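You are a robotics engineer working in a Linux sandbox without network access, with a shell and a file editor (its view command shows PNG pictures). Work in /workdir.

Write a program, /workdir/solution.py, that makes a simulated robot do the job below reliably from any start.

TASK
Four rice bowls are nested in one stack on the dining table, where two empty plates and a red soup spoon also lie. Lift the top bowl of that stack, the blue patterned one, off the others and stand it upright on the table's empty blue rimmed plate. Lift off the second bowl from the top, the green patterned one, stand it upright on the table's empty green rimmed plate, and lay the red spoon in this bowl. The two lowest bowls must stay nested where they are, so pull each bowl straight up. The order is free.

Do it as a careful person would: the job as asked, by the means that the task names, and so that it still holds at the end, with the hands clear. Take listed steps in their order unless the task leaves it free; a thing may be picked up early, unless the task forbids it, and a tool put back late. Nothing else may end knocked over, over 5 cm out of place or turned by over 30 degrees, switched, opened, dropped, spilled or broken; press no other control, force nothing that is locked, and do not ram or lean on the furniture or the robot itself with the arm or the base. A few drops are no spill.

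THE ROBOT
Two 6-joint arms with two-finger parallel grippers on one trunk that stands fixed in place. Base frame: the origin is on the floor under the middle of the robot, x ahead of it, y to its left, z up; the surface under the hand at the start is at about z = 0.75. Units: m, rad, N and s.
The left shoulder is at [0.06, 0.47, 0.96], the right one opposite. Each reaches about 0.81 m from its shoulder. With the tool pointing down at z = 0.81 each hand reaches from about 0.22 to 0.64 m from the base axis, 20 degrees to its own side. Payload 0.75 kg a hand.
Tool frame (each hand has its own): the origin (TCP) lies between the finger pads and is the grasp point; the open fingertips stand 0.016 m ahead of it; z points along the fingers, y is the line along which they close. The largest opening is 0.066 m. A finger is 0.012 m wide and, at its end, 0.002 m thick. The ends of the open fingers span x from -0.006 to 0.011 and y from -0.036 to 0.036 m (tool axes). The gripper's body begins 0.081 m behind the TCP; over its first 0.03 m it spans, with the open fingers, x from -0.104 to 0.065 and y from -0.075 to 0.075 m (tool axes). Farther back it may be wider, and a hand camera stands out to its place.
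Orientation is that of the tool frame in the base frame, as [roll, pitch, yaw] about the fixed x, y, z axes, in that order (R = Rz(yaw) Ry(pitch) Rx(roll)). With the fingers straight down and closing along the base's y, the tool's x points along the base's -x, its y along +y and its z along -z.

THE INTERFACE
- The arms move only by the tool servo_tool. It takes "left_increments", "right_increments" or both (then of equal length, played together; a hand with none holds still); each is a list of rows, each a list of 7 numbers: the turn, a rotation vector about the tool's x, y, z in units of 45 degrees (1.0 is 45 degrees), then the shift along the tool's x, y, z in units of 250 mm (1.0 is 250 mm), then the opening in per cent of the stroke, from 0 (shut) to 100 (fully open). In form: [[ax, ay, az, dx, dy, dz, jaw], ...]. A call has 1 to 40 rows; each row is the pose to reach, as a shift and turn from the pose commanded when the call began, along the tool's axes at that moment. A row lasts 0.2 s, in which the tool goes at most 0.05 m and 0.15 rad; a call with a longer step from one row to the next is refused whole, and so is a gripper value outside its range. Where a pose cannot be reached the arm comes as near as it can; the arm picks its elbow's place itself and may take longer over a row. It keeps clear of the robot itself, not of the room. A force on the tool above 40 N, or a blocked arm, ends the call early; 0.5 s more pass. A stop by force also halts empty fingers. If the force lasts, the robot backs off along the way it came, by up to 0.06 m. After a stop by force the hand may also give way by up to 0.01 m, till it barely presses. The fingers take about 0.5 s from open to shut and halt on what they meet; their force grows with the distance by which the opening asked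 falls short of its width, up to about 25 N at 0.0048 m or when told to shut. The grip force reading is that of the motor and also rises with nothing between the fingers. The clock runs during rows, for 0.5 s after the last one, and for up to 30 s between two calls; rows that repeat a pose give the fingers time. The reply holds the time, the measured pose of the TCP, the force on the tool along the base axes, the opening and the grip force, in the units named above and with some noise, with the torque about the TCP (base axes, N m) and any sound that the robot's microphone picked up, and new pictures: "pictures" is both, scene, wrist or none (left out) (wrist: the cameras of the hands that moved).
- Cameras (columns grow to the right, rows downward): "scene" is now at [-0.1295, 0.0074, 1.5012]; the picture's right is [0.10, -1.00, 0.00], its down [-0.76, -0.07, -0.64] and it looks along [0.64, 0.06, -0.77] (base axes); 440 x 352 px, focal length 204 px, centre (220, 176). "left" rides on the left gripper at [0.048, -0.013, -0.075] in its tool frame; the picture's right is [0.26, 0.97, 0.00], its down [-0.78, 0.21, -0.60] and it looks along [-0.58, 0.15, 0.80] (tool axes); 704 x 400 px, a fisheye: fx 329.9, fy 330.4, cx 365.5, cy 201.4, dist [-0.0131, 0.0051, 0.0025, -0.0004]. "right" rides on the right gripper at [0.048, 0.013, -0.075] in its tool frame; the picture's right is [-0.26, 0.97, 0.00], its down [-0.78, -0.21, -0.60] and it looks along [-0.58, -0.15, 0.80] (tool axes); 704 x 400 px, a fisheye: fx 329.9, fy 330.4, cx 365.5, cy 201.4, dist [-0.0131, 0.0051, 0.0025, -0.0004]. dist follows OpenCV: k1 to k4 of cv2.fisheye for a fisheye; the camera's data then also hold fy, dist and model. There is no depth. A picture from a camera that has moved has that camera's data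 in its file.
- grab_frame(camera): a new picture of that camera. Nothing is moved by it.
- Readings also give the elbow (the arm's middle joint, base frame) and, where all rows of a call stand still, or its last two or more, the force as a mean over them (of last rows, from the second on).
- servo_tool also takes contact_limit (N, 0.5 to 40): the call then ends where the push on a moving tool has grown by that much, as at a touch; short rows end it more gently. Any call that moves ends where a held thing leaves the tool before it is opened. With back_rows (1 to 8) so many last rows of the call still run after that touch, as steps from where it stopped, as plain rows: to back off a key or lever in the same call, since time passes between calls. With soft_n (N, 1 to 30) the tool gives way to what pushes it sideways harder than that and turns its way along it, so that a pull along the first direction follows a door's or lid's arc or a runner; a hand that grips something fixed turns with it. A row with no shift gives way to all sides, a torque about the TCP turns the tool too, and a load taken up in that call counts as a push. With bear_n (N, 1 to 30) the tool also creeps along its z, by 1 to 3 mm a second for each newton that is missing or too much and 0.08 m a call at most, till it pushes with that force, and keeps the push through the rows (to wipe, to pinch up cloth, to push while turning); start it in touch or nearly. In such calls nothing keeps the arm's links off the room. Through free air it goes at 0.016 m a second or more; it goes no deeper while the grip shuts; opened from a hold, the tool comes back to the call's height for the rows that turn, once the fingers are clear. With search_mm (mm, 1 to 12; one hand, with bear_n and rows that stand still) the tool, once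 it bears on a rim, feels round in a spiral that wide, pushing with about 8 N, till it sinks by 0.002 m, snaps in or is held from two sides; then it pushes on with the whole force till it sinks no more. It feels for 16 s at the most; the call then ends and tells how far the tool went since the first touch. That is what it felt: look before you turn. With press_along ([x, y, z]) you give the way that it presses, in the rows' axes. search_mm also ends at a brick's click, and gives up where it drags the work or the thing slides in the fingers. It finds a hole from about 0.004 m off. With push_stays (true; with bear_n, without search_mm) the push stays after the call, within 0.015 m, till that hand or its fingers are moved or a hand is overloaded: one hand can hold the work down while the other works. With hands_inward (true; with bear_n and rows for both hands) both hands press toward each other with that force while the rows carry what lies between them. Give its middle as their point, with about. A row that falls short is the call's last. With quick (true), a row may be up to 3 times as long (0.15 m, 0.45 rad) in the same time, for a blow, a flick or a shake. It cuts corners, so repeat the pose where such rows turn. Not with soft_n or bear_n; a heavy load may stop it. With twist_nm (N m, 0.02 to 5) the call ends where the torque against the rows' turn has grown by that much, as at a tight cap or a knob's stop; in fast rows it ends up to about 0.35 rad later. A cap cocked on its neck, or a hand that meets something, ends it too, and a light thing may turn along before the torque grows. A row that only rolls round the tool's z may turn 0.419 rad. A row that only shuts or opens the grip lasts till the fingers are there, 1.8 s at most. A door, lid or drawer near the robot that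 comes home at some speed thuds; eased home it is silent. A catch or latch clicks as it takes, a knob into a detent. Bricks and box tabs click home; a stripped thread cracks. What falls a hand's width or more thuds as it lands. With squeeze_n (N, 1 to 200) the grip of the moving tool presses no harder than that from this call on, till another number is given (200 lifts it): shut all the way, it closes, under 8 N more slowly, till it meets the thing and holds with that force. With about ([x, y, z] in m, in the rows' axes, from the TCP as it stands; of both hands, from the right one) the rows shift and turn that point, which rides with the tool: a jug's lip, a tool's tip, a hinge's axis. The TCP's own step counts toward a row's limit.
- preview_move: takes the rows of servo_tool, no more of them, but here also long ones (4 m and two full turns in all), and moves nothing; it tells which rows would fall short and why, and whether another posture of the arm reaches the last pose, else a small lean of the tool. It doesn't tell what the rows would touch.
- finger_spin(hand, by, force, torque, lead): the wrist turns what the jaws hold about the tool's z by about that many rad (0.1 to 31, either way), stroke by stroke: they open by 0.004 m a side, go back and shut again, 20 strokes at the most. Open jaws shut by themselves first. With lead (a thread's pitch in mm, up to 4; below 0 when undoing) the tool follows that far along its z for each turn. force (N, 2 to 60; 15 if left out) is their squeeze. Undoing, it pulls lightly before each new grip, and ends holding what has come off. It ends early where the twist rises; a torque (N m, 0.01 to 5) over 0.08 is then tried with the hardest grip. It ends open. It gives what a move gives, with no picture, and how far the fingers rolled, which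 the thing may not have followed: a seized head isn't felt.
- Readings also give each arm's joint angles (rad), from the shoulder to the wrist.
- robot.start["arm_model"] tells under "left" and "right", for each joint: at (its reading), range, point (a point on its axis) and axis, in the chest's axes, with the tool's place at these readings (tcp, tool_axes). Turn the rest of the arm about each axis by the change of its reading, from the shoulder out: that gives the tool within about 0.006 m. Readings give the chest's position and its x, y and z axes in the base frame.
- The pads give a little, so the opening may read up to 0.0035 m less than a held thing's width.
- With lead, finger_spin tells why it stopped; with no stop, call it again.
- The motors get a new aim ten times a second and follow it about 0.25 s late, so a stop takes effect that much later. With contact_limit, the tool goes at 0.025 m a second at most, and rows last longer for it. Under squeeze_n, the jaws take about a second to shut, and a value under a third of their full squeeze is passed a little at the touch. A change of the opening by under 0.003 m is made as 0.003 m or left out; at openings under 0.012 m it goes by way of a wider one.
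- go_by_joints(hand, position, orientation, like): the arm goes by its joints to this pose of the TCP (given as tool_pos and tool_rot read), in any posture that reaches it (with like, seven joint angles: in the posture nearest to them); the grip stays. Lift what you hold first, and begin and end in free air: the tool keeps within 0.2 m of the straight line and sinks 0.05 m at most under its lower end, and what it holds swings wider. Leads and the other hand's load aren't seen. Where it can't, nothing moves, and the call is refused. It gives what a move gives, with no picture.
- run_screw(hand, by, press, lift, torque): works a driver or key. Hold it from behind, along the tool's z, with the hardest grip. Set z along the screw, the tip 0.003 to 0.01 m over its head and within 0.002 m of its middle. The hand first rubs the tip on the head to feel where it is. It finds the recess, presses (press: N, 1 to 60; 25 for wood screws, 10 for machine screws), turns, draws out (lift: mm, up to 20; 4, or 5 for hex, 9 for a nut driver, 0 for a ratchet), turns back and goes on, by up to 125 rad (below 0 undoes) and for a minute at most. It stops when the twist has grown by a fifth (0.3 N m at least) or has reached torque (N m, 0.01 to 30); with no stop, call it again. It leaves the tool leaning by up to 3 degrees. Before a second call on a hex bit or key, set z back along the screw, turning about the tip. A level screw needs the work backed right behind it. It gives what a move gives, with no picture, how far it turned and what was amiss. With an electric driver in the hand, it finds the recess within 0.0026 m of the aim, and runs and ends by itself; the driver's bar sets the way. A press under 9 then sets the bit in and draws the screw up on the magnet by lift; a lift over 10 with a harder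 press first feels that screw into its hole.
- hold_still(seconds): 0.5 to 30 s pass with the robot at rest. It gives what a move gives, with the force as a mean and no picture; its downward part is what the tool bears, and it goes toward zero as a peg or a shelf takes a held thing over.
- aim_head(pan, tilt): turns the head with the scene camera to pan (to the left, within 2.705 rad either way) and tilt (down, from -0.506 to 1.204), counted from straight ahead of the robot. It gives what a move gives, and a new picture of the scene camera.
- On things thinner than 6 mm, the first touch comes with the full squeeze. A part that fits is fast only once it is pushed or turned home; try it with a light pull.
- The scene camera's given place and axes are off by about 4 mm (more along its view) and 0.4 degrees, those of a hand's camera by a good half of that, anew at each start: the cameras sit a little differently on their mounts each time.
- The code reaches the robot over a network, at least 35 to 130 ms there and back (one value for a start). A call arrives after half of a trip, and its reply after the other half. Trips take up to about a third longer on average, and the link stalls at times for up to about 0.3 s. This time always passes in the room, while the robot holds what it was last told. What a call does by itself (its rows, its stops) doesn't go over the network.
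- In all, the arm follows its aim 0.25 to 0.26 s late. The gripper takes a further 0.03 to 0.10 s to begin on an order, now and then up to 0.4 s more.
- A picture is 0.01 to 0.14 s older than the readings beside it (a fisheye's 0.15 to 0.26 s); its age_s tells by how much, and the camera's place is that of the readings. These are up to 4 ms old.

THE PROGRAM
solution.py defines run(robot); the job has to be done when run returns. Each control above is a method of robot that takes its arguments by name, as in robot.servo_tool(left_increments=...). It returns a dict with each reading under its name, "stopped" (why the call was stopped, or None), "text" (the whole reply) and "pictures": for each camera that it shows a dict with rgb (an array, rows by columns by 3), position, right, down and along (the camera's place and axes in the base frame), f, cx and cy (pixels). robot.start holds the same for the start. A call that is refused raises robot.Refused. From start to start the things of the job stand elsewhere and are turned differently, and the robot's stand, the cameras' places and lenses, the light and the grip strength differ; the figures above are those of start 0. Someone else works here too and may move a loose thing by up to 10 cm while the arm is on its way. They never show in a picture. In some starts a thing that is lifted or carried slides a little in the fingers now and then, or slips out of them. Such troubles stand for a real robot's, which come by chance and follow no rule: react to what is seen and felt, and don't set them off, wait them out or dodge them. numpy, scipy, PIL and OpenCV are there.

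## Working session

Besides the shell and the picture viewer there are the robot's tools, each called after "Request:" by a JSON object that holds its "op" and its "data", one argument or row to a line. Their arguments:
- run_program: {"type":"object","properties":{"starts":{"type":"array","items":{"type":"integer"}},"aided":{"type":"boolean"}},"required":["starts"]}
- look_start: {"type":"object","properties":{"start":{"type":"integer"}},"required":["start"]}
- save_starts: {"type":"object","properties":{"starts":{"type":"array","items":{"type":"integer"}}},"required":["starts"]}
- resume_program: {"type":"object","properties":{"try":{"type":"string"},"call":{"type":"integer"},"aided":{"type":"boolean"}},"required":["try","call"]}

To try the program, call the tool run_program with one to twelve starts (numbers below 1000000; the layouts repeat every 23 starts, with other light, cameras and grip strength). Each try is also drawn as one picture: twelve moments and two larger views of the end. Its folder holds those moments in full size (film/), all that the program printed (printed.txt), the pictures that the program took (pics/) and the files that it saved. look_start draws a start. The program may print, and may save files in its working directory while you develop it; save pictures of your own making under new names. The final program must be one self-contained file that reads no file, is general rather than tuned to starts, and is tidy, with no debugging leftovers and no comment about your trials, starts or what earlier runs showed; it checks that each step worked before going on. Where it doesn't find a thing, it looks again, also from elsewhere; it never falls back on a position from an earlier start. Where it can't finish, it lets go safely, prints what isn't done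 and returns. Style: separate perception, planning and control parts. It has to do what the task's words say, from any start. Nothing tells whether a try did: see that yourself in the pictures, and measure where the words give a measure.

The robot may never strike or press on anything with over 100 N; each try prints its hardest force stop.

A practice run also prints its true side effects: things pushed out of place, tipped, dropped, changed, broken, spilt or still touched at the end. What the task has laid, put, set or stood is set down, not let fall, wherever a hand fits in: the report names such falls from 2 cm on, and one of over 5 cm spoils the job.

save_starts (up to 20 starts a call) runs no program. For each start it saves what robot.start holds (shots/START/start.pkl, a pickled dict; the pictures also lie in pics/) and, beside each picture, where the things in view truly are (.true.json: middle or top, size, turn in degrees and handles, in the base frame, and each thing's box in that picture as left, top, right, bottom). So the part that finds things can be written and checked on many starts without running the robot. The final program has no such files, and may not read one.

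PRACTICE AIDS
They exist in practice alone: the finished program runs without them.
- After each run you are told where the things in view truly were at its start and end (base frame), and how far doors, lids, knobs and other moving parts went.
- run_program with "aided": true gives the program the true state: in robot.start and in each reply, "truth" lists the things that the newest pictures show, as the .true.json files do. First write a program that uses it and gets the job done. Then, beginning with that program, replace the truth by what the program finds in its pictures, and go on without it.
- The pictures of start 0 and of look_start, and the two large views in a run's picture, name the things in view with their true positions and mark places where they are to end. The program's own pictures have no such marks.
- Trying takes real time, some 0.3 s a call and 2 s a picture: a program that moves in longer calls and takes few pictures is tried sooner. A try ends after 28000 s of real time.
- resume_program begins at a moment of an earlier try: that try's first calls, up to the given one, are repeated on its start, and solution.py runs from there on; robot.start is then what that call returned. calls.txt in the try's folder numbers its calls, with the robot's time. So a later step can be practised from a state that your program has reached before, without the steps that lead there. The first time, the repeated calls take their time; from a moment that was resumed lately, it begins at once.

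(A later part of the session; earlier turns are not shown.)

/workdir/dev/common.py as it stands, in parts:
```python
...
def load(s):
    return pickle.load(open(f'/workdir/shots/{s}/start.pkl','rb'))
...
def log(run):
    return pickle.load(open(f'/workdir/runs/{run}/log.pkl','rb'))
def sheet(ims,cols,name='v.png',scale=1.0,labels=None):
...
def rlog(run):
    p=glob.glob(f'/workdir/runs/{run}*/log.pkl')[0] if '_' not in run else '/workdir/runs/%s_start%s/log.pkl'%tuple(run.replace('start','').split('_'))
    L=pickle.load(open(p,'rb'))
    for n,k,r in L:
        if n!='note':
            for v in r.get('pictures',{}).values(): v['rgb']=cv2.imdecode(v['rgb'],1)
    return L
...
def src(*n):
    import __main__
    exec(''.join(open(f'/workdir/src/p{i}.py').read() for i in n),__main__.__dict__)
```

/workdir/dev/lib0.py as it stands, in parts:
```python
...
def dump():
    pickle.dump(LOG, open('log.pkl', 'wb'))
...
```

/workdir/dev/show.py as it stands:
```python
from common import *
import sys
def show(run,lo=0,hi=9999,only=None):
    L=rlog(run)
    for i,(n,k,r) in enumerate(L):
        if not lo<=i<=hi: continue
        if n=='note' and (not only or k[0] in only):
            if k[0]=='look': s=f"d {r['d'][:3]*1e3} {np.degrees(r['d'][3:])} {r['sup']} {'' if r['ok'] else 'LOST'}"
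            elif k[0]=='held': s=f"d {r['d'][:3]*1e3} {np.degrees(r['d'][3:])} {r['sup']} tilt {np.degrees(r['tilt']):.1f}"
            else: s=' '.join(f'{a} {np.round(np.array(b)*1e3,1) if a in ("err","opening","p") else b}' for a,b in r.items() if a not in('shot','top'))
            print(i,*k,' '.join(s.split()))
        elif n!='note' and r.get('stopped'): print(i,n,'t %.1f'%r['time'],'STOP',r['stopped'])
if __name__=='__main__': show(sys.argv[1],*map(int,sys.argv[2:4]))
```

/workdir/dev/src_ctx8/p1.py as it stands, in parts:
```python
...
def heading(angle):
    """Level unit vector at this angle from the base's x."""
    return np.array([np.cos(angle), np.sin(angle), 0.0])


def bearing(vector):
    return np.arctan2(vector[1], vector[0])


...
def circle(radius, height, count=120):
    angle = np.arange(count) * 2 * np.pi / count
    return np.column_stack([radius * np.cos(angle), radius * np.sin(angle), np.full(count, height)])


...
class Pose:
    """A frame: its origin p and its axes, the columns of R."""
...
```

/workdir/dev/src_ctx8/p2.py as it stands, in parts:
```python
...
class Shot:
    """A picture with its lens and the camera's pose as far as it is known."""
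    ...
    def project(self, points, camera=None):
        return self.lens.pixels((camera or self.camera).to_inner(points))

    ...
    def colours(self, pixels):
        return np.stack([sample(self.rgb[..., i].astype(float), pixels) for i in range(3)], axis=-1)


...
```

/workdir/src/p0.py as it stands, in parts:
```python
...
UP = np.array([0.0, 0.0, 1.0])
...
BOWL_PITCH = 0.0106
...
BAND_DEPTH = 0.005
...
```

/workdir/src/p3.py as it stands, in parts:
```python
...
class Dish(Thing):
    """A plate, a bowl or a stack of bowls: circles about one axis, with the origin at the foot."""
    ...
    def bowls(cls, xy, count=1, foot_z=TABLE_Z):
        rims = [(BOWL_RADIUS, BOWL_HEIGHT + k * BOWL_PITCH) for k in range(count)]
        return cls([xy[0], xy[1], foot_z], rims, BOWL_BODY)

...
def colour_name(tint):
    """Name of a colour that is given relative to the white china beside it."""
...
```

Request:
{"op": "run_program", "data": {
  "starts": [75,76,77,78,79,80,81,82,83,84,85,86]
}}

```text
start 75: the program ran to its end; ended at 290 s after 196 calls; force stops 0; side effects: none; picture: runs/043_start75/film.png
truly, at the start (base frame, m): blue flower rice bowl middle [0.42, 0.06, 0.81], turned 89.0 degrees; blue rimmed side plate middle [0.415, -0.105, 0.761], turned 90.0 degrees; green flower rice bowl middle [0.42, 0.06, 0.789], turned 90.0 degrees; green rimmed side plate middle [0.415, 0.23, 0.761], turned 90.0 degrees; melamine soup spoon middle [0.553, 0.216, 0.763], turned 126.0 degrees; red blessing rice bowl middle [0.42, 0.06, 0.8], turned 90.0 degrees; brown blessing rice bowl middle [0.42, 0.06, 0.779], turned 90.0 degrees; china soup spoon middle [0.428, -0.21, 0.763], turned -180.0 degrees; gas can lock lever middle [0.607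, -0.032, 0.803], slid to 0.0 (shut 0.0, open 0.025); cassette stove knob middle [0.609, -0.09, 0.79], turned to 0.0 degrees (shut 0.0, open 160.0); green sauce dish middle [0.55, -0.24, 0.76], turned 90.0 degrees; red lacquer chopstick middle [0.47, 0.346, 0.753], turned -180.0 degrees; red lacquer chopstick middle [0.47, 0.36, 0.753], turned -180.0 degrees; stove gas cartridge middle [0.755, -0.092, 0.855], turned -90.0 degrees; bamboo chopstick middle [0.47, -0.44, 0.753], turned -180.0 degrees
truly, at the end (base frame, m): blue flower rice bowl middle [0.414, -0.108, 0.784], turned 89.0 degrees; blue rimmed side plate middle [0.415, -0.105, 0.761], turned 90.0 degrees; green flower rice bowl middle [0.417, 0.225, 0.784], turned 89.0 degrees; green rimmed side plate middle [0.415, 0.23, 0.761], turned 90.0 degrees; melamine soup spoon middle [0.399, 0.207, 0.795], turned -138.0 degrees; red blessing rice bowl middle [0.414, 0.056, 0.789], turned 89.0 degrees; brown blessing rice bowl middle [0.414, 0.056, 0.779], turned 89.0 degrees; red lacquer chopstick middle [0.47, 0.346, 0.753], turned -180.0 degrees; red lacquer chopstick middle [0.47, 0.36, 0.753], turned -180.0 degrees; bamboo chopstick middle [0.47, -0.44, 0.753], turned -180.0 degrees; bamboo chopstick middle [0.47, -0.454, 0.753], turned -180.0 degrees; china soup spoon middle [0.428, -0.21, 0.763], turned -180.0 degrees; green sauce dish middle [0.55, -0.24, 0.76], turned 90.0 degrees; china soup spoon middle [0.428, 0.59, 0.763], turned -180.0 degrees; brown sauce dish middle [0.55, 0.56, 0.76], turned 90.0 degrees; soy sauce cap middle [0.7, -0.47, 0.905], turned 110.0 degrees
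truly, parts that move: gas can lock lever slides from 0 (shut) to 25 (open) mm: 0 at the start, 0 to 0 on the way, 0 at the end; cassette stove knob turns from 0 (shut) to 160 (open) degrees: 0 at the start, 0 to 0 on the way, 0 at the end
Note: from the top the bowls are blue, red, green, brown; the red one is lifted aside and then nested in the lowest one.
Trouble: the left hand lost its hold; the spoon is looked for again.
Trouble: the left hand lost its hold; the spoon is looked for again.

start 76: the program ran to its end; ended at 234 s after 160 calls; force stops 0; side effects: none; picture: runs/043_start76/film.png
truly, at the start (base frame, m): blue flower rice bowl middle [0.42, 0.01, 0.81], turned 90.0 degrees; blue rimmed side plate middle [0.415, -0.155, 0.761], turned 90.0 degrees; green flower rice bowl middle [0.42, 0.01, 0.789], turned 90.0 degrees; green rimmed side plate middle [0.407, 0.175, 0.761], turned 98.0 degrees; melamine soup spoon middle [0.559, -0.028, 0.763], turned -103.0 degrees; red blessing rice bowl middle [0.42, 0.01, 0.8], turned 90.0 degrees; brown blessing rice bowl middle [0.42, 0.01, 0.779], turned 90.0 degrees; china soup spoon middle [0.428, -0.26, 0.763], turned -180.0 degrees; cassette stove knob middle [0.609, -0.14, 0.79], turned to 0.0 degrees (shut 0.0, open 160.0); gas can lock lever middle [0.607, -0.082, 0.803], slid to 0.0 (shut 0.0, open 0.025); green sauce dish middle [0.55, -0.29, 0.76], turned 90.0 degrees; red lacquer chopstick middle [0.47, 0.296, 0.753], turned -180.0 degrees; red lacquer chopstick middle [0.47, 0.31, 0.753], turned -180.0 degrees; stove gas cartridge middle [0.755, -0.142, 0.855], turned -90.0 degrees; bamboo chopstick middle [0.47, -0.49, 0.753], turned -180.0 degrees; tofu block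 middle [0.71, -0.3, 0.769]
truly, at the end (base frame, m): blue flower rice bowl middle [0.416, -0.158, 0.784], turned 89.0 degrees; blue rimmed side plate middle [0.415, -0.155, 0.761], turned 90.0 degrees; green flower rice bowl middle [0.406, 0.178, 0.784], turned 89.0 degrees; green rimmed side plate middle [0.407, 0.175, 0.761], turned 98.0 degrees; melamine soup spoon middle [0.397, 0.153, 0.796], turned -109.0 degrees; red blessing rice bowl middle [0.416, 0.008, 0.789], turned 89.0 degrees; brown blessing rice bowl middle [0.416, 0.008, 0.779], turned 89.0 degrees; china soup spoon middle [0.428, -0.26, 0.763], turned -180.0 degrees; red lacquer chopstick middle [0.47, 0.31, 0.753], turned -180.0 degrees; red lacquer chopstick middle [0.47, 0.296, 0.753], turned -180.0 degrees; bamboo chopstick middle [0.47, -0.49, 0.753], turned -180.0 degrees; bamboo chopstick middle [0.47, -0.504, 0.753], turned -180.0 degrees; china soup spoon middle [0.428, 0.54, 0.763], turned -180.0 degrees; green sauce dish middle [0.55, -0.29, 0.76], turned 90.0 degrees; brown sauce dish middle [0.55, 0.51, 0.76], turned 90.0 degrees; cassette stove knob middle [0.609, -0.14, 0.79], turned to 0.0 degrees (shut 0.0, open 160.0)
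truly, parts that move: cassette stove knob turns from 0 (shut) to 160 (open) degrees: 0 at the start, 0 to 0 on the way, 0 at the end; gas can lock lever slides from 0 (shut) to 25 (open) mm: 0 at the start, 0 to 0 on the way, 0 at the end
Note: from the top the bowls are blue, red, green, brown; the red one is lifted aside and then nested in the lowest one.

start 77: the program ran to its end; ended at 229 s after 160 calls; force stops 0; side effects: none; picture: runs/043_start77/film.png
truly, at the start (base frame, m): blue flower rice bowl middle [0.42, 0.01, 0.81], turned 90.0 degrees; blue rimmed side plate middle [0.434, -0.142, 0.761], turned -91.0 degrees; green flower rice bowl middle [0.42, 0.01, 0.789], turned 90.0 degrees; green rimmed side plate middle [0.415, 0.18, 0.761], turned 90.0 degrees; melamine soup spoon middle [0.534, 0.084, 0.763], turned -102.0 degrees; red blessing rice bowl middle [0.42, 0.01, 0.8], turned 90.0 degrees; brown blessing rice bowl middle [0.42, 0.01, 0.779], turned 90.0 degrees; china soup spoon middle [0.428, -0.26, 0.763], turned -180.0 degrees; cassette stove knob middle [0.609, -0.14, 0.79], turned to 0.0 degrees (shut 0.0, open 160.0); gas can lock lever middle [0.607, -0.082, 0.803], slid to 0.0 (shut 0.0, open 0.025); green sauce dish middle [0.55, -0.29, 0.76], turned 90.0 degrees; red lacquer chopstick middle [0.47, 0.296, 0.753], turned -180.0 degrees; red lacquer chopstick middle [0.47, 0.31, 0.753], turned -180.0 degrees; stove gas cartridge middle [0.755, -0.142, 0.855], turned -90.0 degrees; bamboo chopstick middle [0.47, -0.49, 0.753], turned -180.0 degrees; tofu block middle [0.71, -0.3, 0.769]
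truly, at the end (base frame, m): blue flower rice bowl middle [0.434, -0.143, 0.784], turned 89.0 degrees; blue rimmed side plate middle [0.434, -0.142, 0.761], turned -91.0 degrees; green flower rice bowl middle [0.416, 0.181, 0.784], turned 89.0 degrees; green rimmed side plate middle [0.415, 0.18, 0.761], turned 90.0 degrees; melamine soup spoon middle [0.415, 0.155, 0.795], turned -95.0 degrees; red blessing rice bowl middle [0.416, 0.007, 0.789], turned 89.0 degrees; brown blessing rice bowl middle [0.416, 0.008, 0.779], turned 89.0 degrees; china soup spoon middle [0.428, -0.26, 0.763], turned -180.0 degrees; red lacquer chopstick middle [0.47, 0.31, 0.753], turned -180.0 degrees; red lacquer chopstick middle [0.47, 0.296, 0.753], turned -180.0 degrees; bamboo chopstick middle [0.47, -0.49, 0.753], turned -180.0 degrees; china soup spoon middle [0.428, 0.54, 0.763], turned -180.0 degrees; bamboo chopstick middle [0.47, -0.504, 0.753], turned -180.0 degrees; green sauce dish middle [0.55, -0.29, 0.76], turned 90.0 degrees; brown sauce dish middle [0.55, 0.51, 0.76], turned 90.0 degrees; cassette stove knob middle [0.609, -0.14, 0.79], turned to 0.0 degrees (shut 0.0, open 160.0)
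truly, parts that move: cassette stove knob turns from 0 (shut) to 160 (open) degrees: 0 at the start, 0 to 0 on the way, 0 at the end; gas can lock lever slides from 0 (shut) to 25 (open) mm: 0 at the start, 0 to 0 on the way, 0 at the end
Note: from the top the bowls are blue, red, green, brown; the red one is lifted aside and then nested in the lowest one.

start 78: the program ran to its end; ended at 342 s after 222 calls; force stops 0; side effects: none; picture: runs/043_start78/film.png
truly, at the start (base frame, m): blue flower rice bowl middle [0.42, 0.06, 0.81], turned 89.0 degrees; blue rimmed side plate middle [0.415, -0.105, 0.761], turned 90.0 degrees; green flower rice bowl middle [0.42, 0.06, 0.789], turned 90.0 degrees; green rimmed side plate middle [0.415, 0.23, 0.761], turned 90.0 degrees; melamine soup spoon middle [0.534, 0.048, 0.763], turned -114.0 degrees; red blessing rice bowl middle [0.42, 0.06, 0.8], turned 90.0 degrees; brown blessing rice bowl middle [0.42, 0.06, 0.779], turned 90.0 degrees; china soup spoon middle [0.428, -0.21, 0.763], turned -180.0 degrees; gas can lock lever middle [0.607, -0.032, 0.803], slid to 0.0 (shut 0.0, open 0.025); cassette stove knob middle [0.609, -0.09, 0.79], turned to 0.0 degrees (shut 0.0, open 160.0); green sauce dish middle [0.55, -0.24, 0.76], turned 90.0 degrees; red lacquer chopstick middle [0.47, 0.346, 0.753], turned -180.0 degrees; red lacquer chopstick middle [0.47, 0.36, 0.753], turned -180.0 degrees; bamboo chopstick middle [0.47, -0.44, 0.753], turned -180.0 degrees; stove gas cartridge middle [0.755, -0.092, 0.855], turned -90.0 degrees
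truly, at the end (base frame, m): blue flower rice bowl middle [0.415, -0.102, 0.784], turned 100.0 degrees; blue rimmed side plate middle [0.416, -0.101, 0.761], turned 87.0 degrees; green flower rice bowl middle [0.414, 0.232, 0.784], turned 91.0 degrees; green rimmed side plate middle [0.415, 0.23, 0.761], turned 90.0 degrees; melamine soup spoon middle [0.414, 0.207, 0.795], turned -92.0 degrees; red blessing rice bowl middle [0.415, 0.053, 0.789], turned 91.0 degrees; brown blessing rice bowl middle [0.415, 0.053, 0.779], turned 91.0 degrees; red lacquer chopstick middle [0.47, 0.346, 0.753], turned -180.0 degrees; red lacquer chopstick middle [0.47, 0.36, 0.753], turned -180.0 degrees; bamboo chopstick middle [0.47, -0.44, 0.753], turned -180.0 degrees; bamboo chopstick middle [0.47, -0.454, 0.753], turned -180.0 degrees; china soup spoon middle [0.428, -0.21, 0.763], turned -180.0 degrees; green sauce dish middle [0.55, -0.24, 0.76], turned 90.0 degrees; china soup spoon middle [0.428, 0.59, 0.763], turned -180.0 degrees; brown sauce dish middle [0.55, 0.56, 0.76], turned 90.0 degrees; soy sauce cap middle [0.7, -0.47, 0.905], turned 110.0 degrees
truly, parts that move: gas can lock lever slides from 0 (shut) to 25 (open) mm: 0 at the start, 0 to 0 on the way, 0 at the end; cassette stove knob turns from 0 (shut) to 160 (open) degrees: 0 at the start, 0 to 0 on the way, 0 at the end
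Note: from the top the bowls are blue, red, green, brown; the red one is lifted aside and then nested in the lowest one.
Trouble: the right hand lost its hold; the bowl is looked for and taken again.
Trouble: the right hand lost its hold; the bowl is looked for and taken again.

start 79: the program ran to its end; ended at 250 s after 167 calls; force stops 0; side effects: none; picture: runs/043_start79/film.png
truly, at the start (base frame, m): blue flower rice bowl middle [0.42, 0.06, 0.81], turned 90.0 degrees; blue rimmed side plate middle [0.415, -0.105, 0.761], turned 90.0 degrees; green flower rice bowl middle [0.42, 0.06, 0.789], turned 90.0 degrees; green rimmed side plate middle [0.405, 0.226, 0.761], turned 78.0 degrees; melamine soup spoon middle [0.539, 0.241, 0.763], turned 93.0 degrees; red blessing rice bowl middle [0.42, 0.06, 0.8], turned 90.0 degrees; brown blessing rice bowl middle [0.42, 0.06, 0.779], turned 90.0 degrees; china soup spoon middle [0.428, -0.21, 0.763], turned -180.0 degrees; gas can lock lever middle [0.607, -0.032, 0.803], slid to 0.0 (shut 0.0, open 0.025); cassette stove knob middle [0.609, -0.09, 0.79], turned to 0.0 degrees (shut 0.0, open 160.0); green sauce dish middle [0.55, -0.24, 0.76], turned 90.0 degrees; stove gas cartridge middle [0.755, -0.092, 0.855], turned -90.0 degrees; red lacquer chopstick middle [0.47, 0.346, 0.753], turned -180.0 degrees; clay hot pot middle [0.75, 0.07, 0.89], turned -180.0 degrees; red lacquer chopstick middle [0.47, 0.36, 0.753], turned -180.0 degrees
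truly, at the end (base frame, m): blue flower rice bowl middle [0.414, -0.108, 0.784], turned 90.0 degrees; blue rimmed side plate middle [0.415, -0.105, 0.761], turned 90.0 degrees; green flower rice bowl middle [0.403, 0.228, 0.784], turned 90.0 degrees; green rimmed side plate middle [0.405, 0.226, 0.761], turned 78.0 degrees; melamine soup spoon middle [0.422, 0.247, 0.795], turned 43.0 degrees; red blessing rice bowl middle [0.414, 0.059, 0.789], turned 90.0 degrees; brown blessing rice bowl middle [0.414, 0.059, 0.779], turned 90.0 degrees; red lacquer chopstick middle [0.47, 0.346, 0.753], turned -180.0 degrees; red lacquer chopstick middle [0.47, 0.36, 0.753], turned -180.0 degrees; bamboo chopstick middle [0.47, -0.44, 0.753], turned -180.0 degrees; bamboo chopstick middle [0.47, -0.454, 0.753], turned -180.0 degrees; china soup spoon middle [0.428, -0.21, 0.763], turned -180.0 degrees; green sauce dish middle [0.55, -0.24, 0.76], turned 90.0 degrees; china soup spoon middle [0.428, 0.59, 0.763], turned -180.0 degrees; brown sauce dish middle [0.55, 0.56, 0.76], turned 90.0 degrees; soy sauce cap middle [0.7, -0.47, 0.905], turned 110.0 degrees
truly, parts that move: gas can lock lever slides from 0 (shut) to 25 (open) mm: 0 at the start, 0 to 0 on the way, 0 at the end; cassette stove knob turns from 0 (shut) to 160 (open) degrees: 0 at the start, 0 to 0 on the way, 0 at the end
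Note: from the top the bowls are blue, red, green, brown; the red one is lifted aside and then nested in the lowest one.

start 80: the program ran to its end; ended at 238 s after 164 calls; force stops 0; side effects: none; picture: runs/043_start80/film.png
truly, at the start (base frame, m): blue flower rice bowl middle [0.37, 0.01, 0.81], turned 90.0 degrees; blue rimmed side plate middle [0.365, -0.155, 0.761], turned 90.0 degrees; green flower rice bowl middle [0.37, 0.01, 0.789], turned 90.0 degrees; green rimmed side plate middle [0.365, 0.18, 0.761], turned 90.0 degrees; melamine soup spoon middle [0.512, 0.08, 0.763], turned 75.0 degrees; red blessing rice bowl middle [0.37, 0.01, 0.8], turned 90.0 degrees; brown blessing rice bowl middle [0.37, 0.01, 0.779], turned 90.0 degrees; china soup spoon middle [0.378, -0.26, 0.763], turned -180.0 degrees; red lacquer chopstick middle [0.42, 0.296, 0.753], turned -180.0 degrees; red lacquer chopstick middle [0.42, 0.31, 0.753], turned -180.0 degrees; gas can lock lever middle [0.557, -0.082, 0.803], slid to 0.0 (shut 0.0, open 0.025); cassette stove knob middle [0.559, -0.14, 0.79], turned to 0.0 degrees (shut 0.0, open 160.0); green sauce dish middle [0.5, -0.29, 0.76], turned 90.0 degrees; stove gas cartridge middle [0.705, -0.142, 0.855], turned -90.0 degrees; clay hot pot middle [0.7, 0.02, 0.89], turned -180.0 degrees; brown sauce dish middle [0.5, 0.51, 0.76], turned 90.0 degrees
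truly, at the end (base frame, m): blue flower rice bowl middle [0.364, -0.157, 0.784], turned 89.0 degrees; blue rimmed side plate middle [0.365, -0.154, 0.761], turned 90.0 degrees; green flower rice bowl middle [0.365, 0.183, 0.784], turned 90.0 degrees; green rimmed side plate middle [0.365, 0.18, 0.761], turned 90.0 degrees; melamine soup spoon middle [0.383, 0.201, 0.795], turned 45.0 degrees; red blessing rice bowl middle [0.367, 0.008, 0.789], turned 90.0 degrees; brown blessing rice bowl middle [0.367, 0.008, 0.779], turned 90.0 degrees; china soup spoon middle [0.378, -0.26, 0.763], turned -180.0 degrees; red lacquer chopstick middle [0.42, 0.31, 0.753], turned -180.0 degrees; red lacquer chopstick middle [0.42, 0.296, 0.753], turned -180.0 degrees; bamboo chopstick middle [0.42, -0.49, 0.753], turned -180.0 degrees; bamboo chopstick middle [0.42, -0.504, 0.753], turned -180.0 degrees; green sauce dish middle [0.5, -0.29, 0.76], turned 90.0 degrees; china soup spoon middle [0.378, 0.54, 0.763], turned -180.0 degrees; brown sauce dish middle [0.5, 0.51, 0.76], turned 90.0 degrees; soy sauce cap middle [0.65, -0.52, 0.905], turned 110.0 degrees
truly, parts that move: gas can lock lever slides from 0 (shut) to 25 (open) mm: 0 at the start, 0 to 0 on the way, 0 at the end; cassette stove knob turns from 0 (shut) to 160 (open) degrees: 0 at the start, 0 to 0 on the way, 0 at the end
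Note: from the top the bowls are blue, red, green, brown; the red one is lifted aside and then nested in the lowest one.

start 81: the program ran to its end; ended at 247 s after 171 calls; force stops 0; side effects: none; picture: runs/043_start81/film.png
truly, at the start (base frame, m): blue flower rice bowl middle [0.42, 0.01, 0.81], turned 90.0 degrees; blue rimmed side plate middle [0.499, -0.142, 0.761], turned 2.0 degrees; green flower rice bowl middle [0.42, 0.01, 0.789], turned 90.0 degrees; green rimmed side plate middle [0.415, 0.18, 0.761], turned 90.0 degrees; melamine soup spoon middle [0.596, 0.201, 0.763], turned -27.0 degrees; red blessing rice bowl middle [0.42, 0.01, 0.8], turned 90.0 degrees; brown blessing rice bowl middle [0.42, 0.01, 0.779], turned 90.0 degrees; china soup spoon middle [0.428, -0.26, 0.763], turned -180.0 degrees; gas can lock lever middle [0.607, -0.082, 0.803], slid to 0.0 (shut 0.0, open 0.025); cassette stove knob middle [0.609, -0.14, 0.79], turned to 0.0 degrees (shut 0.0, open 160.0); green sauce dish middle [0.55, -0.29, 0.76], turned 90.0 degrees; red lacquer chopstick middle [0.47, 0.296, 0.753], turned -180.0 degrees; red lacquer chopstick middle [0.47, 0.31, 0.753], turned -180.0 degrees
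truly, at the end (base frame, m): blue flower rice bowl middle [0.498, -0.144, 0.784], turned 89.0 degrees; blue rimmed side plate middle [0.499, -0.142, 0.761], turned 2.0 degrees; green flower rice bowl middle [0.415, 0.182, 0.784], turned 90.0 degrees; green rimmed side plate middle [0.415, 0.18, 0.761], turned 90.0 degrees; melamine soup spoon middle [0.439, 0.166, 0.797], turned -40.0 degrees; red blessing rice bowl middle [0.417, 0.009, 0.789], turned 89.0 degrees; brown blessing rice bowl middle [0.417, 0.009, 0.779], turned 89.0 degrees; china soup spoon middle [0.428, -0.26, 0.763], turned -180.0 degrees; red lacquer chopstick middle [0.47, 0.31, 0.753], turned -180.0 degrees; red lacquer chopstick middle [0.47, 0.296, 0.753], turned -180.0 degrees; bamboo chopstick middle [0.47, -0.49, 0.753], turned -180.0 degrees; bamboo chopstick middle [0.47, -0.504, 0.753], turned -180.0 degrees; china soup spoon middle [0.428, 0.54, 0.763], turned -180.0 degrees; green sauce dish middle [0.55, -0.29, 0.76], turned 90.0 degrees; brown sauce dish middle [0.55, 0.51, 0.76], turned 90.0 degrees; cassette stove knob middle [0.609, -0.14, 0.79], turned to 0.0 degrees (shut 0.0, open 160.0)
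truly, parts that move: gas can lock lever slides from 0 (shut) to 25 (open) mm: 0 at the start, 0 to 0 on the way, 0 at the end; cassette stove knob turns from 0 (shut) to 160 (open) degrees: 0 at the start, 0 to 0 on the way, 0 at the end
Note: from the top the bowls are blue, red, green, brown; the red one is lifted aside and then nested in the lowest one.

start 82: the program ran to its end; ended at 235 s after 162 calls; force stops 0; side effects: none; picture: runs/043_start82/film.png
truly, at the start (base frame, m): blue flower rice bowl middle [0.47, 0.06, 0.81], turned 89.0 degrees; blue rimmed side plate middle [0.465, -0.105, 0.761], turned 90.0 degrees; green flower rice bowl middle [0.47, 0.06, 0.789], turned 90.0 degrees; green rimmed side plate middle [0.465, 0.23, 0.761], turned 90.0 degrees; melamine soup spoon middle [0.609, 0.121, 0.763], turned 84.0 degrees; red blessing rice bowl middle [0.47, 0.06, 0.8], turned 90.0 degrees; brown blessing rice bowl middle [0.47, 0.06, 0.779], turned 90.0 degrees; china soup spoon middle [0.478, -0.21, 0.763], turned -180.0 degrees; gas can lock lever middle [0.657, -0.032, 0.803], slid to 0.0 (shut 0.0, open 0.025); cassette stove knob middle [0.659, -0.09, 0.79], turned to 0.0 degrees (shut 0.0, open 160.0); green sauce dish middle [0.6, -0.24, 0.76], turned 90.0 degrees
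truly, at the end (base frame, m): blue flower rice bowl middle [0.464, -0.106, 0.784], turned 90.0 degrees; blue rimmed side plate middle [0.465, -0.105, 0.761], turned 90.0 degrees; green flower rice bowl middle [0.463, 0.233, 0.784], turned 90.0 degrees; green rimmed side plate middle [0.465, 0.23, 0.761], turned 90.0 degrees; melamine soup spoon middle [0.482, 0.252, 0.795], turned 47.0 degrees; red blessing rice bowl middle [0.464, 0.057, 0.789], turned 91.0 degrees; brown blessing rice bowl middle [0.464, 0.057, 0.779], turned 91.0 degrees; red lacquer chopstick middle [0.52, 0.36, 0.753], turned -180.0 degrees; red lacquer chopstick middle [0.52, 0.346, 0.753], turned -180.0 degrees; bamboo chopstick middle [0.52, -0.44, 0.753], turned -180.0 degrees; bamboo chopstick middle [0.52, -0.454, 0.753], turned -180.0 degrees; china soup spoon middle [0.478, -0.21, 0.763], turned -180.0 degrees; china soup spoon middle [0.478, 0.59, 0.763], turned -180.0 degrees; green sauce dish middle [0.6, -0.24, 0.76], turned 90.0 degrees
truly, parts that move: gas can lock lever slides from 0 (shut) to 25 (open) mm: 0 at the start, 0 to 0 on the way, 0 at the end; cassette stove knob turns from 0 (shut) to 160 (open) degrees: 0 at the start, 0 to 0 on the way, 0 at the end
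Note: from the top the bowls are blue, red, green, brown; the red one is lifted aside and then nested in the lowest one.

start 83: the program ran to its end; ended at 41 s after 23 calls; force stops 0; side effects: none; picture: runs/043_start83/film.png
truly, at the start (base frame, m): blue flower rice bowl middle [0.42, 0.06, 0.81], turned 90.0 degrees; blue rimmed side plate middle [0.415, -0.105, 0.761], turned 90.0 degrees; green flower rice bowl middle [0.42, 0.06, 0.789], turned 90.0 degrees; green rimmed side plate middle [0.472, 0.223, 0.761], turned -97.0 degrees; melamine soup spoon middle [0.566, 0.021, 0.763], turned 102.0 degrees; red blessing rice bowl middle [0.42, 0.06, 0.8], turned 90.0 degrees; brown blessing rice bowl middle [0.42, 0.06, 0.779], turned 90.0 degrees; china soup spoon middle [0.428, -0.21, 0.763], turned -180.0 degrees; green sauce dish middle [0.55, -0.24, 0.76], turned 90.0 degrees; gas can lock lever middle [0.607, -0.032, 0.803], slid to 0.0 (shut 0.0, open 0.025); cassette stove knob middle [0.609, -0.09, 0.79], turned to 0.0 degrees (shut 0.0, open 160.0); red lacquer chopstick middle [0.47, 0.346, 0.753], turned -180.0 degrees; red lacquer chopstick middle [0.47, 0.36, 0.753], turned -180.0 degrees; bamboo chopstick middle [0.47, -0.44, 0.753], turned -180.0 degrees; bamboo chopstick middle [0.47, -0.454, 0.753], turned -180.0 degrees
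truly, at the end (base frame, m): blue flower rice bowl middle [0.42, 0.06, 0.81], turned 90.0 degrees; blue rimmed side plate middle [0.415, -0.105, 0.761], turned 90.0 degrees; green flower rice bowl middle [0.42, 0.06, 0.789], turned 90.0 degrees; green rimmed side plate middle [0.472, 0.223, 0.761], turned -97.0 degrees; melamine soup spoon middle [0.566, 0.021, 0.763], turned 102.0 degrees; red blessing rice bowl middle [0.42, 0.06, 0.8], turned 90.0 degrees; brown blessing rice bowl middle [0.42, 0.06, 0.779], turned 90.0 degrees; red lacquer chopstick middle [0.47, 0.346, 0.753], turned -180.0 degrees; red lacquer chopstick middle [0.47, 0.36, 0.753], turned -180.0 degrees; bamboo chopstick middle [0.47, -0.44, 0.753], turned -180.0 degrees; bamboo chopstick middle [0.47, -0.454, 0.753], turned -180.0 degrees; china soup spoon middle [0.428, -0.21, 0.763], turned -180.0 degrees; green sauce dish middle [0.55, -0.24, 0.76], turned 90.0 degrees; china soup spoon middle [0.428, 0.59, 0.763], turned -180.0 degrees; brown sauce dish middle [0.55, 0.56, 0.76], turned 90.0 degrees; soy sauce cap middle [0.7, -0.47, 0.905], turned 110.0 degrees
truly, parts that move: gas can lock lever slides from 0 (shut) to 25 (open) mm: 0 at the start, 0 to 0 on the way, 0 at the end; cassette stove knob turns from 0 (shut) to 160 (open) degrees: 0 at the start, 0 to 0 on the way, 0 at the end
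Stopped: the bowls' colours cannot be told.
Not done: the blue bowl upright on the blue rimmed plate.
Not done: the green bowl upright on the green rimmed plate.
Not done: the red spoon in the green bowl.

start 84: the program ran to its end; ended at 231 s after 165 calls; force stops 0; side effects: none; picture: runs/043_start84/film.png
truly, at the start (base frame, m): blue flower rice bowl middle [0.47, 0.01, 0.81], turned 90.0 degrees; blue rimmed side plate middle [0.465, -0.155, 0.761], turned 90.0 degrees; green flower rice bowl middle [0.47, 0.01, 0.789], turned 90.0 degrees; green rimmed side plate middle [0.465, 0.18, 0.761], turned 90.0 degrees; melamine soup spoon middle [0.629, 0.219, 0.763], turned 23.0 degrees; red blessing rice bowl middle [0.47, 0.01, 0.8], turned 90.0 degrees; brown blessing rice bowl middle [0.47, 0.01, 0.779], turned 90.0 degrees; china soup spoon middle [0.478, -0.26, 0.763], turned -180.0 degrees; gas can lock lever middle [0.657, -0.082, 0.803], slid to 0.0 (shut 0.0, open 0.025); cassette stove knob middle [0.659, -0.14, 0.79], turned to 0.0 degrees (shut 0.0, open 160.0); green sauce dish middle [0.6, -0.29, 0.76], turned 90.0 degrees; red lacquer chopstick middle [0.52, 0.296, 0.753], turned -180.0 degrees; red lacquer chopstick middle [0.52, 0.31, 0.753], turned -180.0 degrees
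truly, at the end (base frame, m): blue flower rice bowl middle [0.464, -0.154, 0.784], turned 89.0 degrees; blue rimmed side plate middle [0.465, -0.154, 0.761], turned 90.0 degrees; green flower rice bowl middle [0.467, 0.184, 0.784], turned 89.0 degrees; green rimmed side plate middle [0.465, 0.18, 0.761], turned 90.0 degrees; melamine soup spoon middle [0.492, 0.192, 0.796], turned 17.0 degrees; red blessing rice bowl middle [0.464, 0.005, 0.789], turned 90.0 degrees; brown blessing rice bowl middle [0.464, 0.005, 0.779], turned 90.0 degrees; china soup spoon middle [0.478, -0.26, 0.763], turned -180.0 degrees; red lacquer chopstick middle [0.52, 0.31, 0.753], turned -180.0 degrees; red lacquer chopstick middle [0.52, 0.296, 0.753], turned -180.0 degrees; bamboo chopstick middle [0.52, -0.49, 0.753], turned -180.0 degrees; bamboo chopstick middle [0.52, -0.504, 0.753], turned -180.0 degrees; china soup spoon middle [0.478, 0.54, 0.763], turned -180.0 degrees; green sauce dish middle [0.6, -0.29, 0.76], turned 90.0 degrees; brown sauce dish middle [0.6, 0.51, 0.76], turned 90.0 degrees
truly, parts that move: gas can lock lever slides from 0 (shut) to 25 (open) mm: 0 at the start, 0 to 0 on the way, 0 at the end; cassette stove knob turns from 0 (shut) to 160 (open) degrees: 0 at the start, 0 to 0 on the way, 0 at the end
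Note: from the top the bowls are blue, red, green, brown; the red one is lifted aside and then nested in the lowest one.

start 85: the program ran to its end; ended at 771 s after 430 calls; force stops 0; side effects: guest bowl brown tipped; guest bowl brown was to be left alone; picture: runs/043_start85/film.png
truly, at the start (base frame, m): blue flower rice bowl middle [0.42, 0.01, 0.81], turned 90.0 degrees; blue rimmed side plate middle [0.415, -0.155, 0.761], turned 90.0 degrees; green flower rice bowl middle [0.42, 0.01, 0.789], turned 90.0 degrees; green rimmed side plate middle [0.415, 0.18, 0.761], turned 90.0 degrees; melamine soup spoon middle [0.53, 0.083, 0.763], turned -81.0 degrees; red blessing rice bowl middle [0.42, 0.01, 0.8], turned 90.0 degrees; brown blessing rice bowl middle [0.42, 0.01, 0.779], turned 90.0 degrees; red lacquer chopstick middle [0.47, 0.296, 0.753], turned -180.0 degrees; red lacquer chopstick middle [0.47, 0.31, 0.753], turned -180.0 degrees; china soup spoon middle [0.428, -0.26, 0.763], turned -180.0 degrees; gas can lock lever middle [0.607, -0.082, 0.803], slid to 0.0 (shut 0.0, open 0.025); cassette stove knob middle [0.609, -0.14, 0.79], turned to 0.0 degrees (shut 0.0, open 160.0)
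truly, at the end (base frame, m): blue flower rice bowl middle [0.398, -0.155, 0.784], turned 99.0 degrees; blue rimmed side plate middle [0.415, -0.158, 0.761], turned 91.0 degrees; green flower rice bowl middle [0.415, 0.184, 0.784], turned 78.0 degrees; green rimmed side plate middle [0.415, 0.18, 0.761], turned 90.0 degrees; melamine soup spoon middle [0.409, 0.152, 0.798], turned -99.0 degrees; red blessing rice bowl middle [0.358, -0.052, 0.795], turned 45.0 degrees; brown blessing rice bowl middle [0.367, -0.02, 0.786], turned 102.0 degrees; china soup spoon middle [0.428, -0.26, 0.763], turned -180.0 degrees; red lacquer chopstick middle [0.47, 0.31, 0.753], turned -180.0 degrees; red lacquer chopstick middle [0.47, 0.296, 0.753], turned -180.0 degrees; bamboo chopstick middle [0.47, -0.49, 0.753], turned -180.0 degrees; bamboo chopstick middle [0.47, -0.504, 0.753], turned -180.0 degrees; china soup spoon middle [0.428, 0.54, 0.763], turned -180.0 degrees; green sauce dish middle [0.55, -0.29, 0.76], turned 90.0 degrees; brown sauce dish middle [0.55, 0.51, 0.76], turned 90.0 degrees; cassette stove knob middle [0.609, -0.14, 0.79], turned to 0.0 degrees (shut 0.0, open 160.0)
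truly, parts that move: gas can lock lever slides from 0 (shut) to 25 (open) mm: 0 at the start, 0 to 0 on the way, 0 at the end; cassette stove knob turns from 0 (shut) to 160 (open) degrees: 0 at the start, 0 to 0 on the way, 0 at the end
Note: from the top the bowls are blue, red, green, brown; the red one is lifted aside and then nested in the lowest one.
Trouble: the right hand lost its hold; the bowl is looked for and taken again.
Trouble: the right hand lost its hold; the bowl is looked for and taken again.
Trouble: the left hand lost its hold; the bowl is looked for and taken again.
Trouble: the right hand lost its hold; the bowl is looked for and taken again.
Trouble: the fingers missed the bowl's wall; the bowl is looked for and taken again.
Trouble: the fingers missed the bowl's wall; the bowl is looked for and taken again.
Trouble: the fingers missed the bowl's wall; the bowl is looked for and taken again.
Trouble: the fingers missed the bowl's wall; the bowl is looked for and taken again.
Trouble: the fingers missed the bowl's wall; the bowl is looked for and taken again.
Stopped: the bowl does not get onto its place.
Not done: the bowl that was lifted aside nested in the stack again.

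start 86: the program ran to its end; ended at 234 s after 162 calls; force stops 0; side effects: none; picture: runs/043_start86/film.png
truly, at the start (base frame, m): blue flower rice bowl middle [0.37, 0.01, 0.81], turned 90.0 degrees; blue rimmed side plate middle [0.365, -0.155, 0.761], turned 90.0 degrees; green flower rice bowl middle [0.37, 0.01, 0.789], turned 90.0 degrees; green rimmed side plate middle [0.365, 0.18, 0.761], turned 90.0 degrees; melamine soup spoon middle [0.497, -0.01, 0.763], turned -58.0 degrees; red blessing rice bowl middle [0.37, 0.01, 0.8], turned 90.0 degrees; brown blessing rice bowl middle [0.37, 0.01, 0.779], turned 90.0 degrees; china soup spoon middle [0.378, -0.26, 0.763], turned -180.0 degrees; gas can lock lever middle [0.557, -0.082, 0.803], slid to 0.0 (shut 0.0, open 0.025); cassette stove knob middle [0.559, -0.14, 0.79], turned to 0.0 degrees (shut 0.0, open 160.0); green sauce dish middle [0.5, -0.29, 0.76], turned 90.0 degrees; red lacquer chopstick middle [0.42, 0.296, 0.753], turned -180.0 degrees; red lacquer chopstick middle [0.42, 0.31, 0.753], turned -180.0 degrees; stove gas cartridge middle [0.705, -0.142, 0.855], turned -90.0 degrees; clay hot pot middle [0.7, 0.02, 0.89], turned 180.0 degrees
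truly, at the end (base frame, m): blue flower rice bowl middle [0.365, -0.155, 0.784], turned 90.0 degrees; blue rimmed side plate middle [0.365, -0.155, 0.761], turned 90.0 degrees; green flower rice bowl middle [0.361, 0.181, 0.784], turned 89.0 degrees; green rimmed side plate middle [0.365, 0.18, 0.761], turned 90.0 degrees; melamine soup spoon middle [0.36, 0.156, 0.795], turned -88.0 degrees; red blessing rice bowl middle [0.366, 0.007, 0.789], turned 91.0 degrees; brown blessing rice bowl middle [0.366, 0.007, 0.779], turned 91.0 degrees; china soup spoon middle [0.378, -0.26, 0.763], turned -180.0 degrees; red lacquer chopstick middle [0.42, 0.31, 0.753], turned -180.0 degrees; red lacquer chopstick middle [0.42, 0.296, 0.753], turned -180.0 degrees; bamboo chopstick middle [0.42, -0.49, 0.753], turned -180.0 degrees; bamboo chopstick middle [0.42, -0.504, 0.753], turned -180.0 degrees; green sauce dish middle [0.5, -0.29, 0.76], turned 90.0 degrees; china soup spoon middle [0.378, 0.54, 0.763], turned -180.0 degrees; brown sauce dish middle [0.5, 0.51, 0.76], turned 90.0 degrees; soy sauce cap middle [0.65, -0.52, 0.905], turned 110.0 degrees
truly, parts that move: gas can lock lever slides from 0 (shut) to 25 (open) mm: 0 at the start, 0 to 0 on the way, 0 at the end; cassette stove knob turns from 0 (shut) to 160 (open) degrees: 0 at the start, 0 to 0 on the way, 0 at the end
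Note: from the top the bowls are blue, red, green, brown; the red one is lifted aside and then nested in the lowest one.
```

```bash
cd /workdir/dev && python3 - <<'E'
from common import *
src(0,1,2,3)
np.set_printoptions(precision=3,suppress=True)
L=rlog('043_83'); ims=[]
for i,(n,k,r) in enumerate(L):
    if n=='grab_frame': pic=list(r['pictures'].values())[0]
    if n=='note' and k[0]=='look': print(i,k[1],r['sup'],r['d'][:3])
    if n=='note' and k[0]=='bands':
        print(i,k[1],r['top']); s=Shot(pic,Pose(*r['shot'])); im=s.rgb.copy(); top=r['top']
        facing=bearing(s.camera.p-top)
        for j in range(4):
            for a in (-.3,.3):
                q=s.project(top+heading(facing+a)*.056-(BAND_DEPTH+j*BOWL_PITCH)*UP); cv2.circle(im,tuple(int(v) for v in np.round(q)),2,(255,0,255),-1)
        ims.append(im[40:360,150:600])
sheet(ims,2,scale=1.6)
E
python3 show.py 043_85 | grep -v "look\|survey\|rims\|spoon\|grab" | cut -c1-150 | grep -i "fallen\|shut\|rests\|stop\|left the\|carry" | tail -40
```

```text
7 left [(43, 43), (37, 37), (142, 155)] [-0.002 -0.005  0.004]
13 right [(52, 54), (148, 148), (40, 47)] [-0.005  0.007  0.008]
17 right [(93, 93), (83, 83), (61, 61)] [0.001 0.003 0.   ]
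20 ['blue', 'blue', 'blue', 'blue'] [0.421 0.059 0.839]
26 left [(114, 120), (46, 47), (123, 147)] [ 0.     0.001 -0.001]
29 ['blue', 'blue', 'blue', 'blue'] [0.419 0.056 0.839]
86 shut err [-1.6 0.1 -0.3] opening 3.2
88 carry yaw 0
89 servo_tool t 80.4 STOP stopped in row 5 (right hand): the held thing left the tool; the commanded pose is now the measured one
114 fallen p [411.4 -2.5 828.4] tilt 1 nested True
131 shut err [0.7 0.4 0.3] opening 2.8
133 carry yaw 0
134 servo_tool t 134.3 STOP stopped in row 6 (right hand): the held thing left the tool; the commanded pose is now the measured one
159 fallen p [411.8 0.9 840.3] tilt 52 nested False
171 loose shut arm left err [-2.2 0.1 0.3] opening 3.2 off 0
174 carry yaw -69
203 shut err [-0.6 -1.2 -1.1] opening 2.8
205 carry yaw 0
220 rests sup (77, 77) err [0. 0. 0.]
286 shut err [ 0.2 -0.8 -0.6] opening 2.8
288 carry yaw 0
289 servo_tool t 301.8 STOP stopped in row 5 (left hand): the held thing left the tool; the commanded pose is now the measured one
314 fallen p [395.1 8.7 825.2] tilt 8 nested False
325 loose shut arm left err [1.9 1. 4. ] opening 2.8 off 0
328 carry yaw 0
343 rests sup (74, 80) err [ 2.3 2.2 41.7]
347 rests sup (94, 94) err [0. 0. 0.]
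371 shut err [-1.3 0. -0.4] opening 2.8
373 carry yaw 0
374 servo_tool t 397.7 STOP stopped in row 12 (right hand): the held thing left the tool; the commanded pose is now the measured one
399 fallen p [440.1 -40.9 807.7] tilt 4 nested False
410 loose shut arm right err [0.4 3.5 1.2] opening 2.8 off 0
413 carry yaw 0
427 rests sup (33, 116) err [0. 0. 0.]
431 rests sup (32, 104) err [0. 0. 0.]
435 rests sup (57, 147) err [0. 0. 0.]
460 fallen p [374.8 -21.7 823.8] tilt 20 nested False
472 loose shut arm right err [-1.8 1. 2.2] opening 22.4 off 0
499 fallen p [374. -28.9 823.5] tilt 20 nested False
510 loose shut arm right err [ 0.7 -0.1 2.9] opening 16.4 off 0
537 fallen p [358.1 -40.3 823.7] tilt 24 nested False
548 loose shut arm right err [-0.5 -1. 3. ] opening 10.4 off 0
575 fallen p [360.2 -46.1 822.9] tilt 20 nested False
586 loose shut arm right err [ 0.2 -0.6 2.6] opening 12.8 off 0
613 fallen p [358. -49. 823.7] tilt 20 nested False
624 loose shut arm right err [1.3 0. 1.5] opening 20.8 off 0
```

View /workdir/dev/v.png

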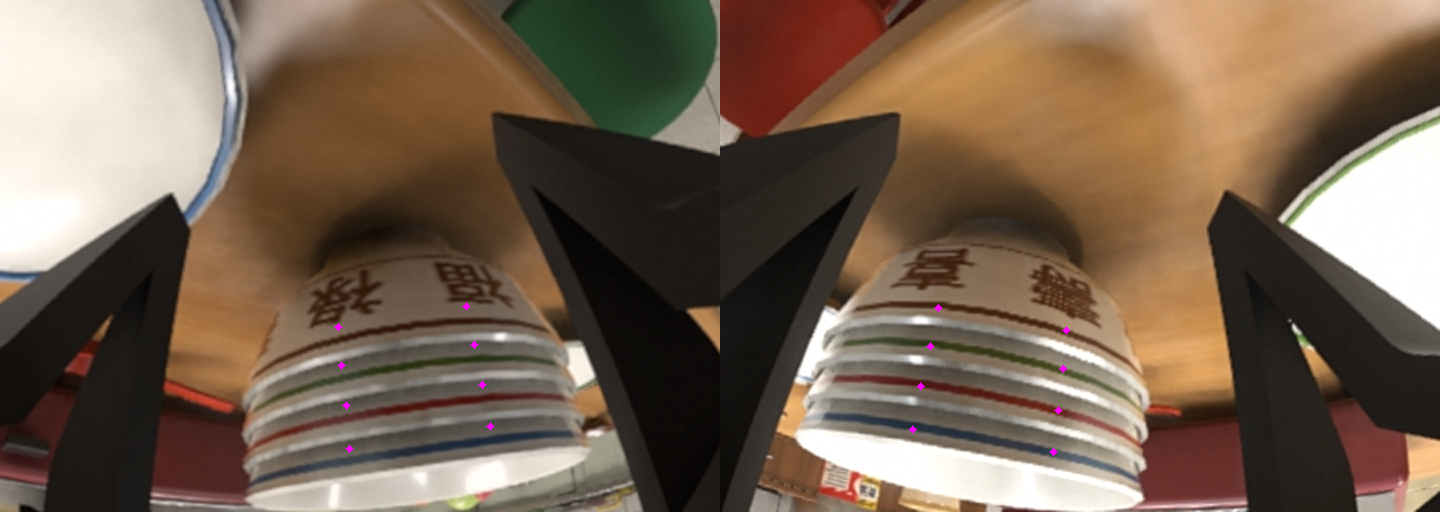

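```bash
cd /workdir/dev && cat > t12.py <<'E'
from common import *
import os
src(0,1,2,3)
if not os.path.exists('bands.pkl'):
    B=[]
    for d in sorted(glob.glob('/workdir/runs/0[234]*/log.pkl')):
        try: L=pickle.load(open(d,'rb'))
        except Exception: continue
        for i,(n,k,r) in enumerate(L):
            if n=='grab_frame': pic=list(r['pictures'].values())[0]
            if n=='note' and k[0]=='bands' and 'shot' in r: B.append((d.split('/')[-2],pic,r['shot'],r['top'],k[1]))
    pickle.dump(B,open('bands.pkl','wb'))
B=pickle.load(open('bands.pkl','rb'))
def read(shot,stack):
    step, slack = 0.0005, 0.008
    count = len(stack.rims)
    depths = np.arange(BAND_DEPTH - slack, BAND_DEPTH + (count - 1) * BOWL_PITCH + slack + step, step)
    facing = bearing(shot.camera.p - stack.top)
    wall = np.array([heading(facing + angle) for angle in np.linspace(-0.3, 0.3, 21)]) * 0.056
    profile = np.median(shot.colours(shot.project(stack.top + wall - depths[:, None, None] * UP)), axis=1)
    profile = gaussian_filter1d(profile, 1.0, axis=0) + 5.0
    hues = profile / profile.mean(axis=1, keepdims=True)
    tints = hues / np.median(hues[int(slack / step):-int(slack / step)], axis=0)
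    strength = np.ptp(tints, axis=1); raw=strength.copy()
    strength -= gaussian_filter1d(strength, 0.003 / step)
    comb = np.round(np.arange(count) * BOWL_PITCH / step).astype(int)
    sc=np.array([strength[i+comb].min() for i in range(len(depths)-comb[-1])]); first=sc.argmax()
    other=max([s for i,s in enumerate(sc) if abs(i-first)>5],default=-1)
    return [colour_name(t) for t in tints[first+comb]],sc[first],other,raw[first+comb].min(),(first*step-slack)*1e3,tints[first+comb]
np.set_printoptions(precision=2); R=[]
for name,pic,shot,top,old in B:
    pic=dict(pic); pic['rgb']=cv2.imdecode(pic['rgb'],1)
    c,s,o,raw,off,T=read(Shot(pic,Pose(*shot)),Dish.bowls(top,4)); R.append((s,o,raw,off,T[2,1]-max(T[2,0],T[2,2]),T[0,2]-max(T[0,:2]),T[3,0]-T[3,1]))
    if c!=['blue','red','green','brown'] or old!=c or s-o<.03: print(name,old,c,'%.2f %.2f %.2f %.1f'%(s,o,raw,off))
print(len(B)); print(np.percentile(R,[0,5,50,95,100],axis=0))
E
OMP_NUM_THREADS=1 python3 t12.py
```

```text
022_start5 ['blue', 'blue', 'blue', 'blue'] ['blue', 'red', 'green', 'brown'] 0.12 0.10 0.35 -3.0
032_start12 ['blue', 'blue', 'blue', 'blue'] ['blue', 'red', 'green', 'brown'] 0.23 0.00 0.40 -1.0
032_start18 ['blue', 'red', 'green', 'brown'] ['blue', 'red', 'green', 'brown'] 0.11 0.08 0.33 -3.0
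033_start12 ['blue', 'blue', 'blue', 'blue'] ['blue', 'red', 'green', 'brown'] 0.27 -0.01 0.41 -1.0
033_start19 ['blue', 'blue', 'blue', 'blue'] ['blue', 'red', 'green', 'brown'] 0.22 0.08 0.40 -3.5
037_start18 ['blue', 'blue', 'blue', 'blue'] ['blue', 'red', 'green', 'brown'] 0.08 0.07 0.27 -4.0
038_start35 ['blue', 'blue', 'blue', 'blue'] ['blue', 'red', 'green', 'brown'] 0.20 -0.00 0.39 -1.0
038_start52 ['blue', 'red', 'green', 'brown'] ['blue', 'red', 'green', 'brown'] 0.12 0.10 0.34 -3.0
038_start58 ['blue', 'blue', 'blue', 'blue'] ['blue', 'red', 'green', 'brown'] 0.16 -0.03 0.30 -0.5
039_start71 ['blue', 'blue', 'blue', 'blue'] ['blue', 'red', 'green', 'brown'] 0.29 0.06 0.45 -3.5
039_start73 ['blue', 'blue', 'blue', 'blue'] ['blue', 'red', 'green', 'brown'] 0.30 -0.00 0.44 -2.5
043_start75 ['blue', 'red', 'green', 'brown'] ['blue', 'red', 'green', 'brown'] 0.14 0.14 0.37 -3.0
043_start81 ['blue', 'blue', 'blue', 'blue'] ['blue', 'red', 'green', 'brown'] 0.23 -0.02 0.46 -0.5
043_start83 ['blue', 'blue', 'blue', 'blue'] ['blue', 'red', 'green', 'brown'] 0.21 0.09 0.43 -3.5
043_start83 ['blue', 'blue', 'blue', 'blue'] ['blue', 'red', 'green', 'brown'] 0.24 -0.00 0.37 0.0
98
[[ 0.08 -0.06  0.27 -6.5   0.08  0.17  0.19]
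 [ 0.13 -0.05  0.32 -4.08  0.1   0.21  0.23]
 [ 0.24 -0.01  0.4  -1.75  0.14  0.27  0.34]
 [ 0.31  0.1   0.51  1.    0.2   0.34  0.43]
 [ 0.36  0.14  0.56  2.    0.22  0.38  0.51]]
```

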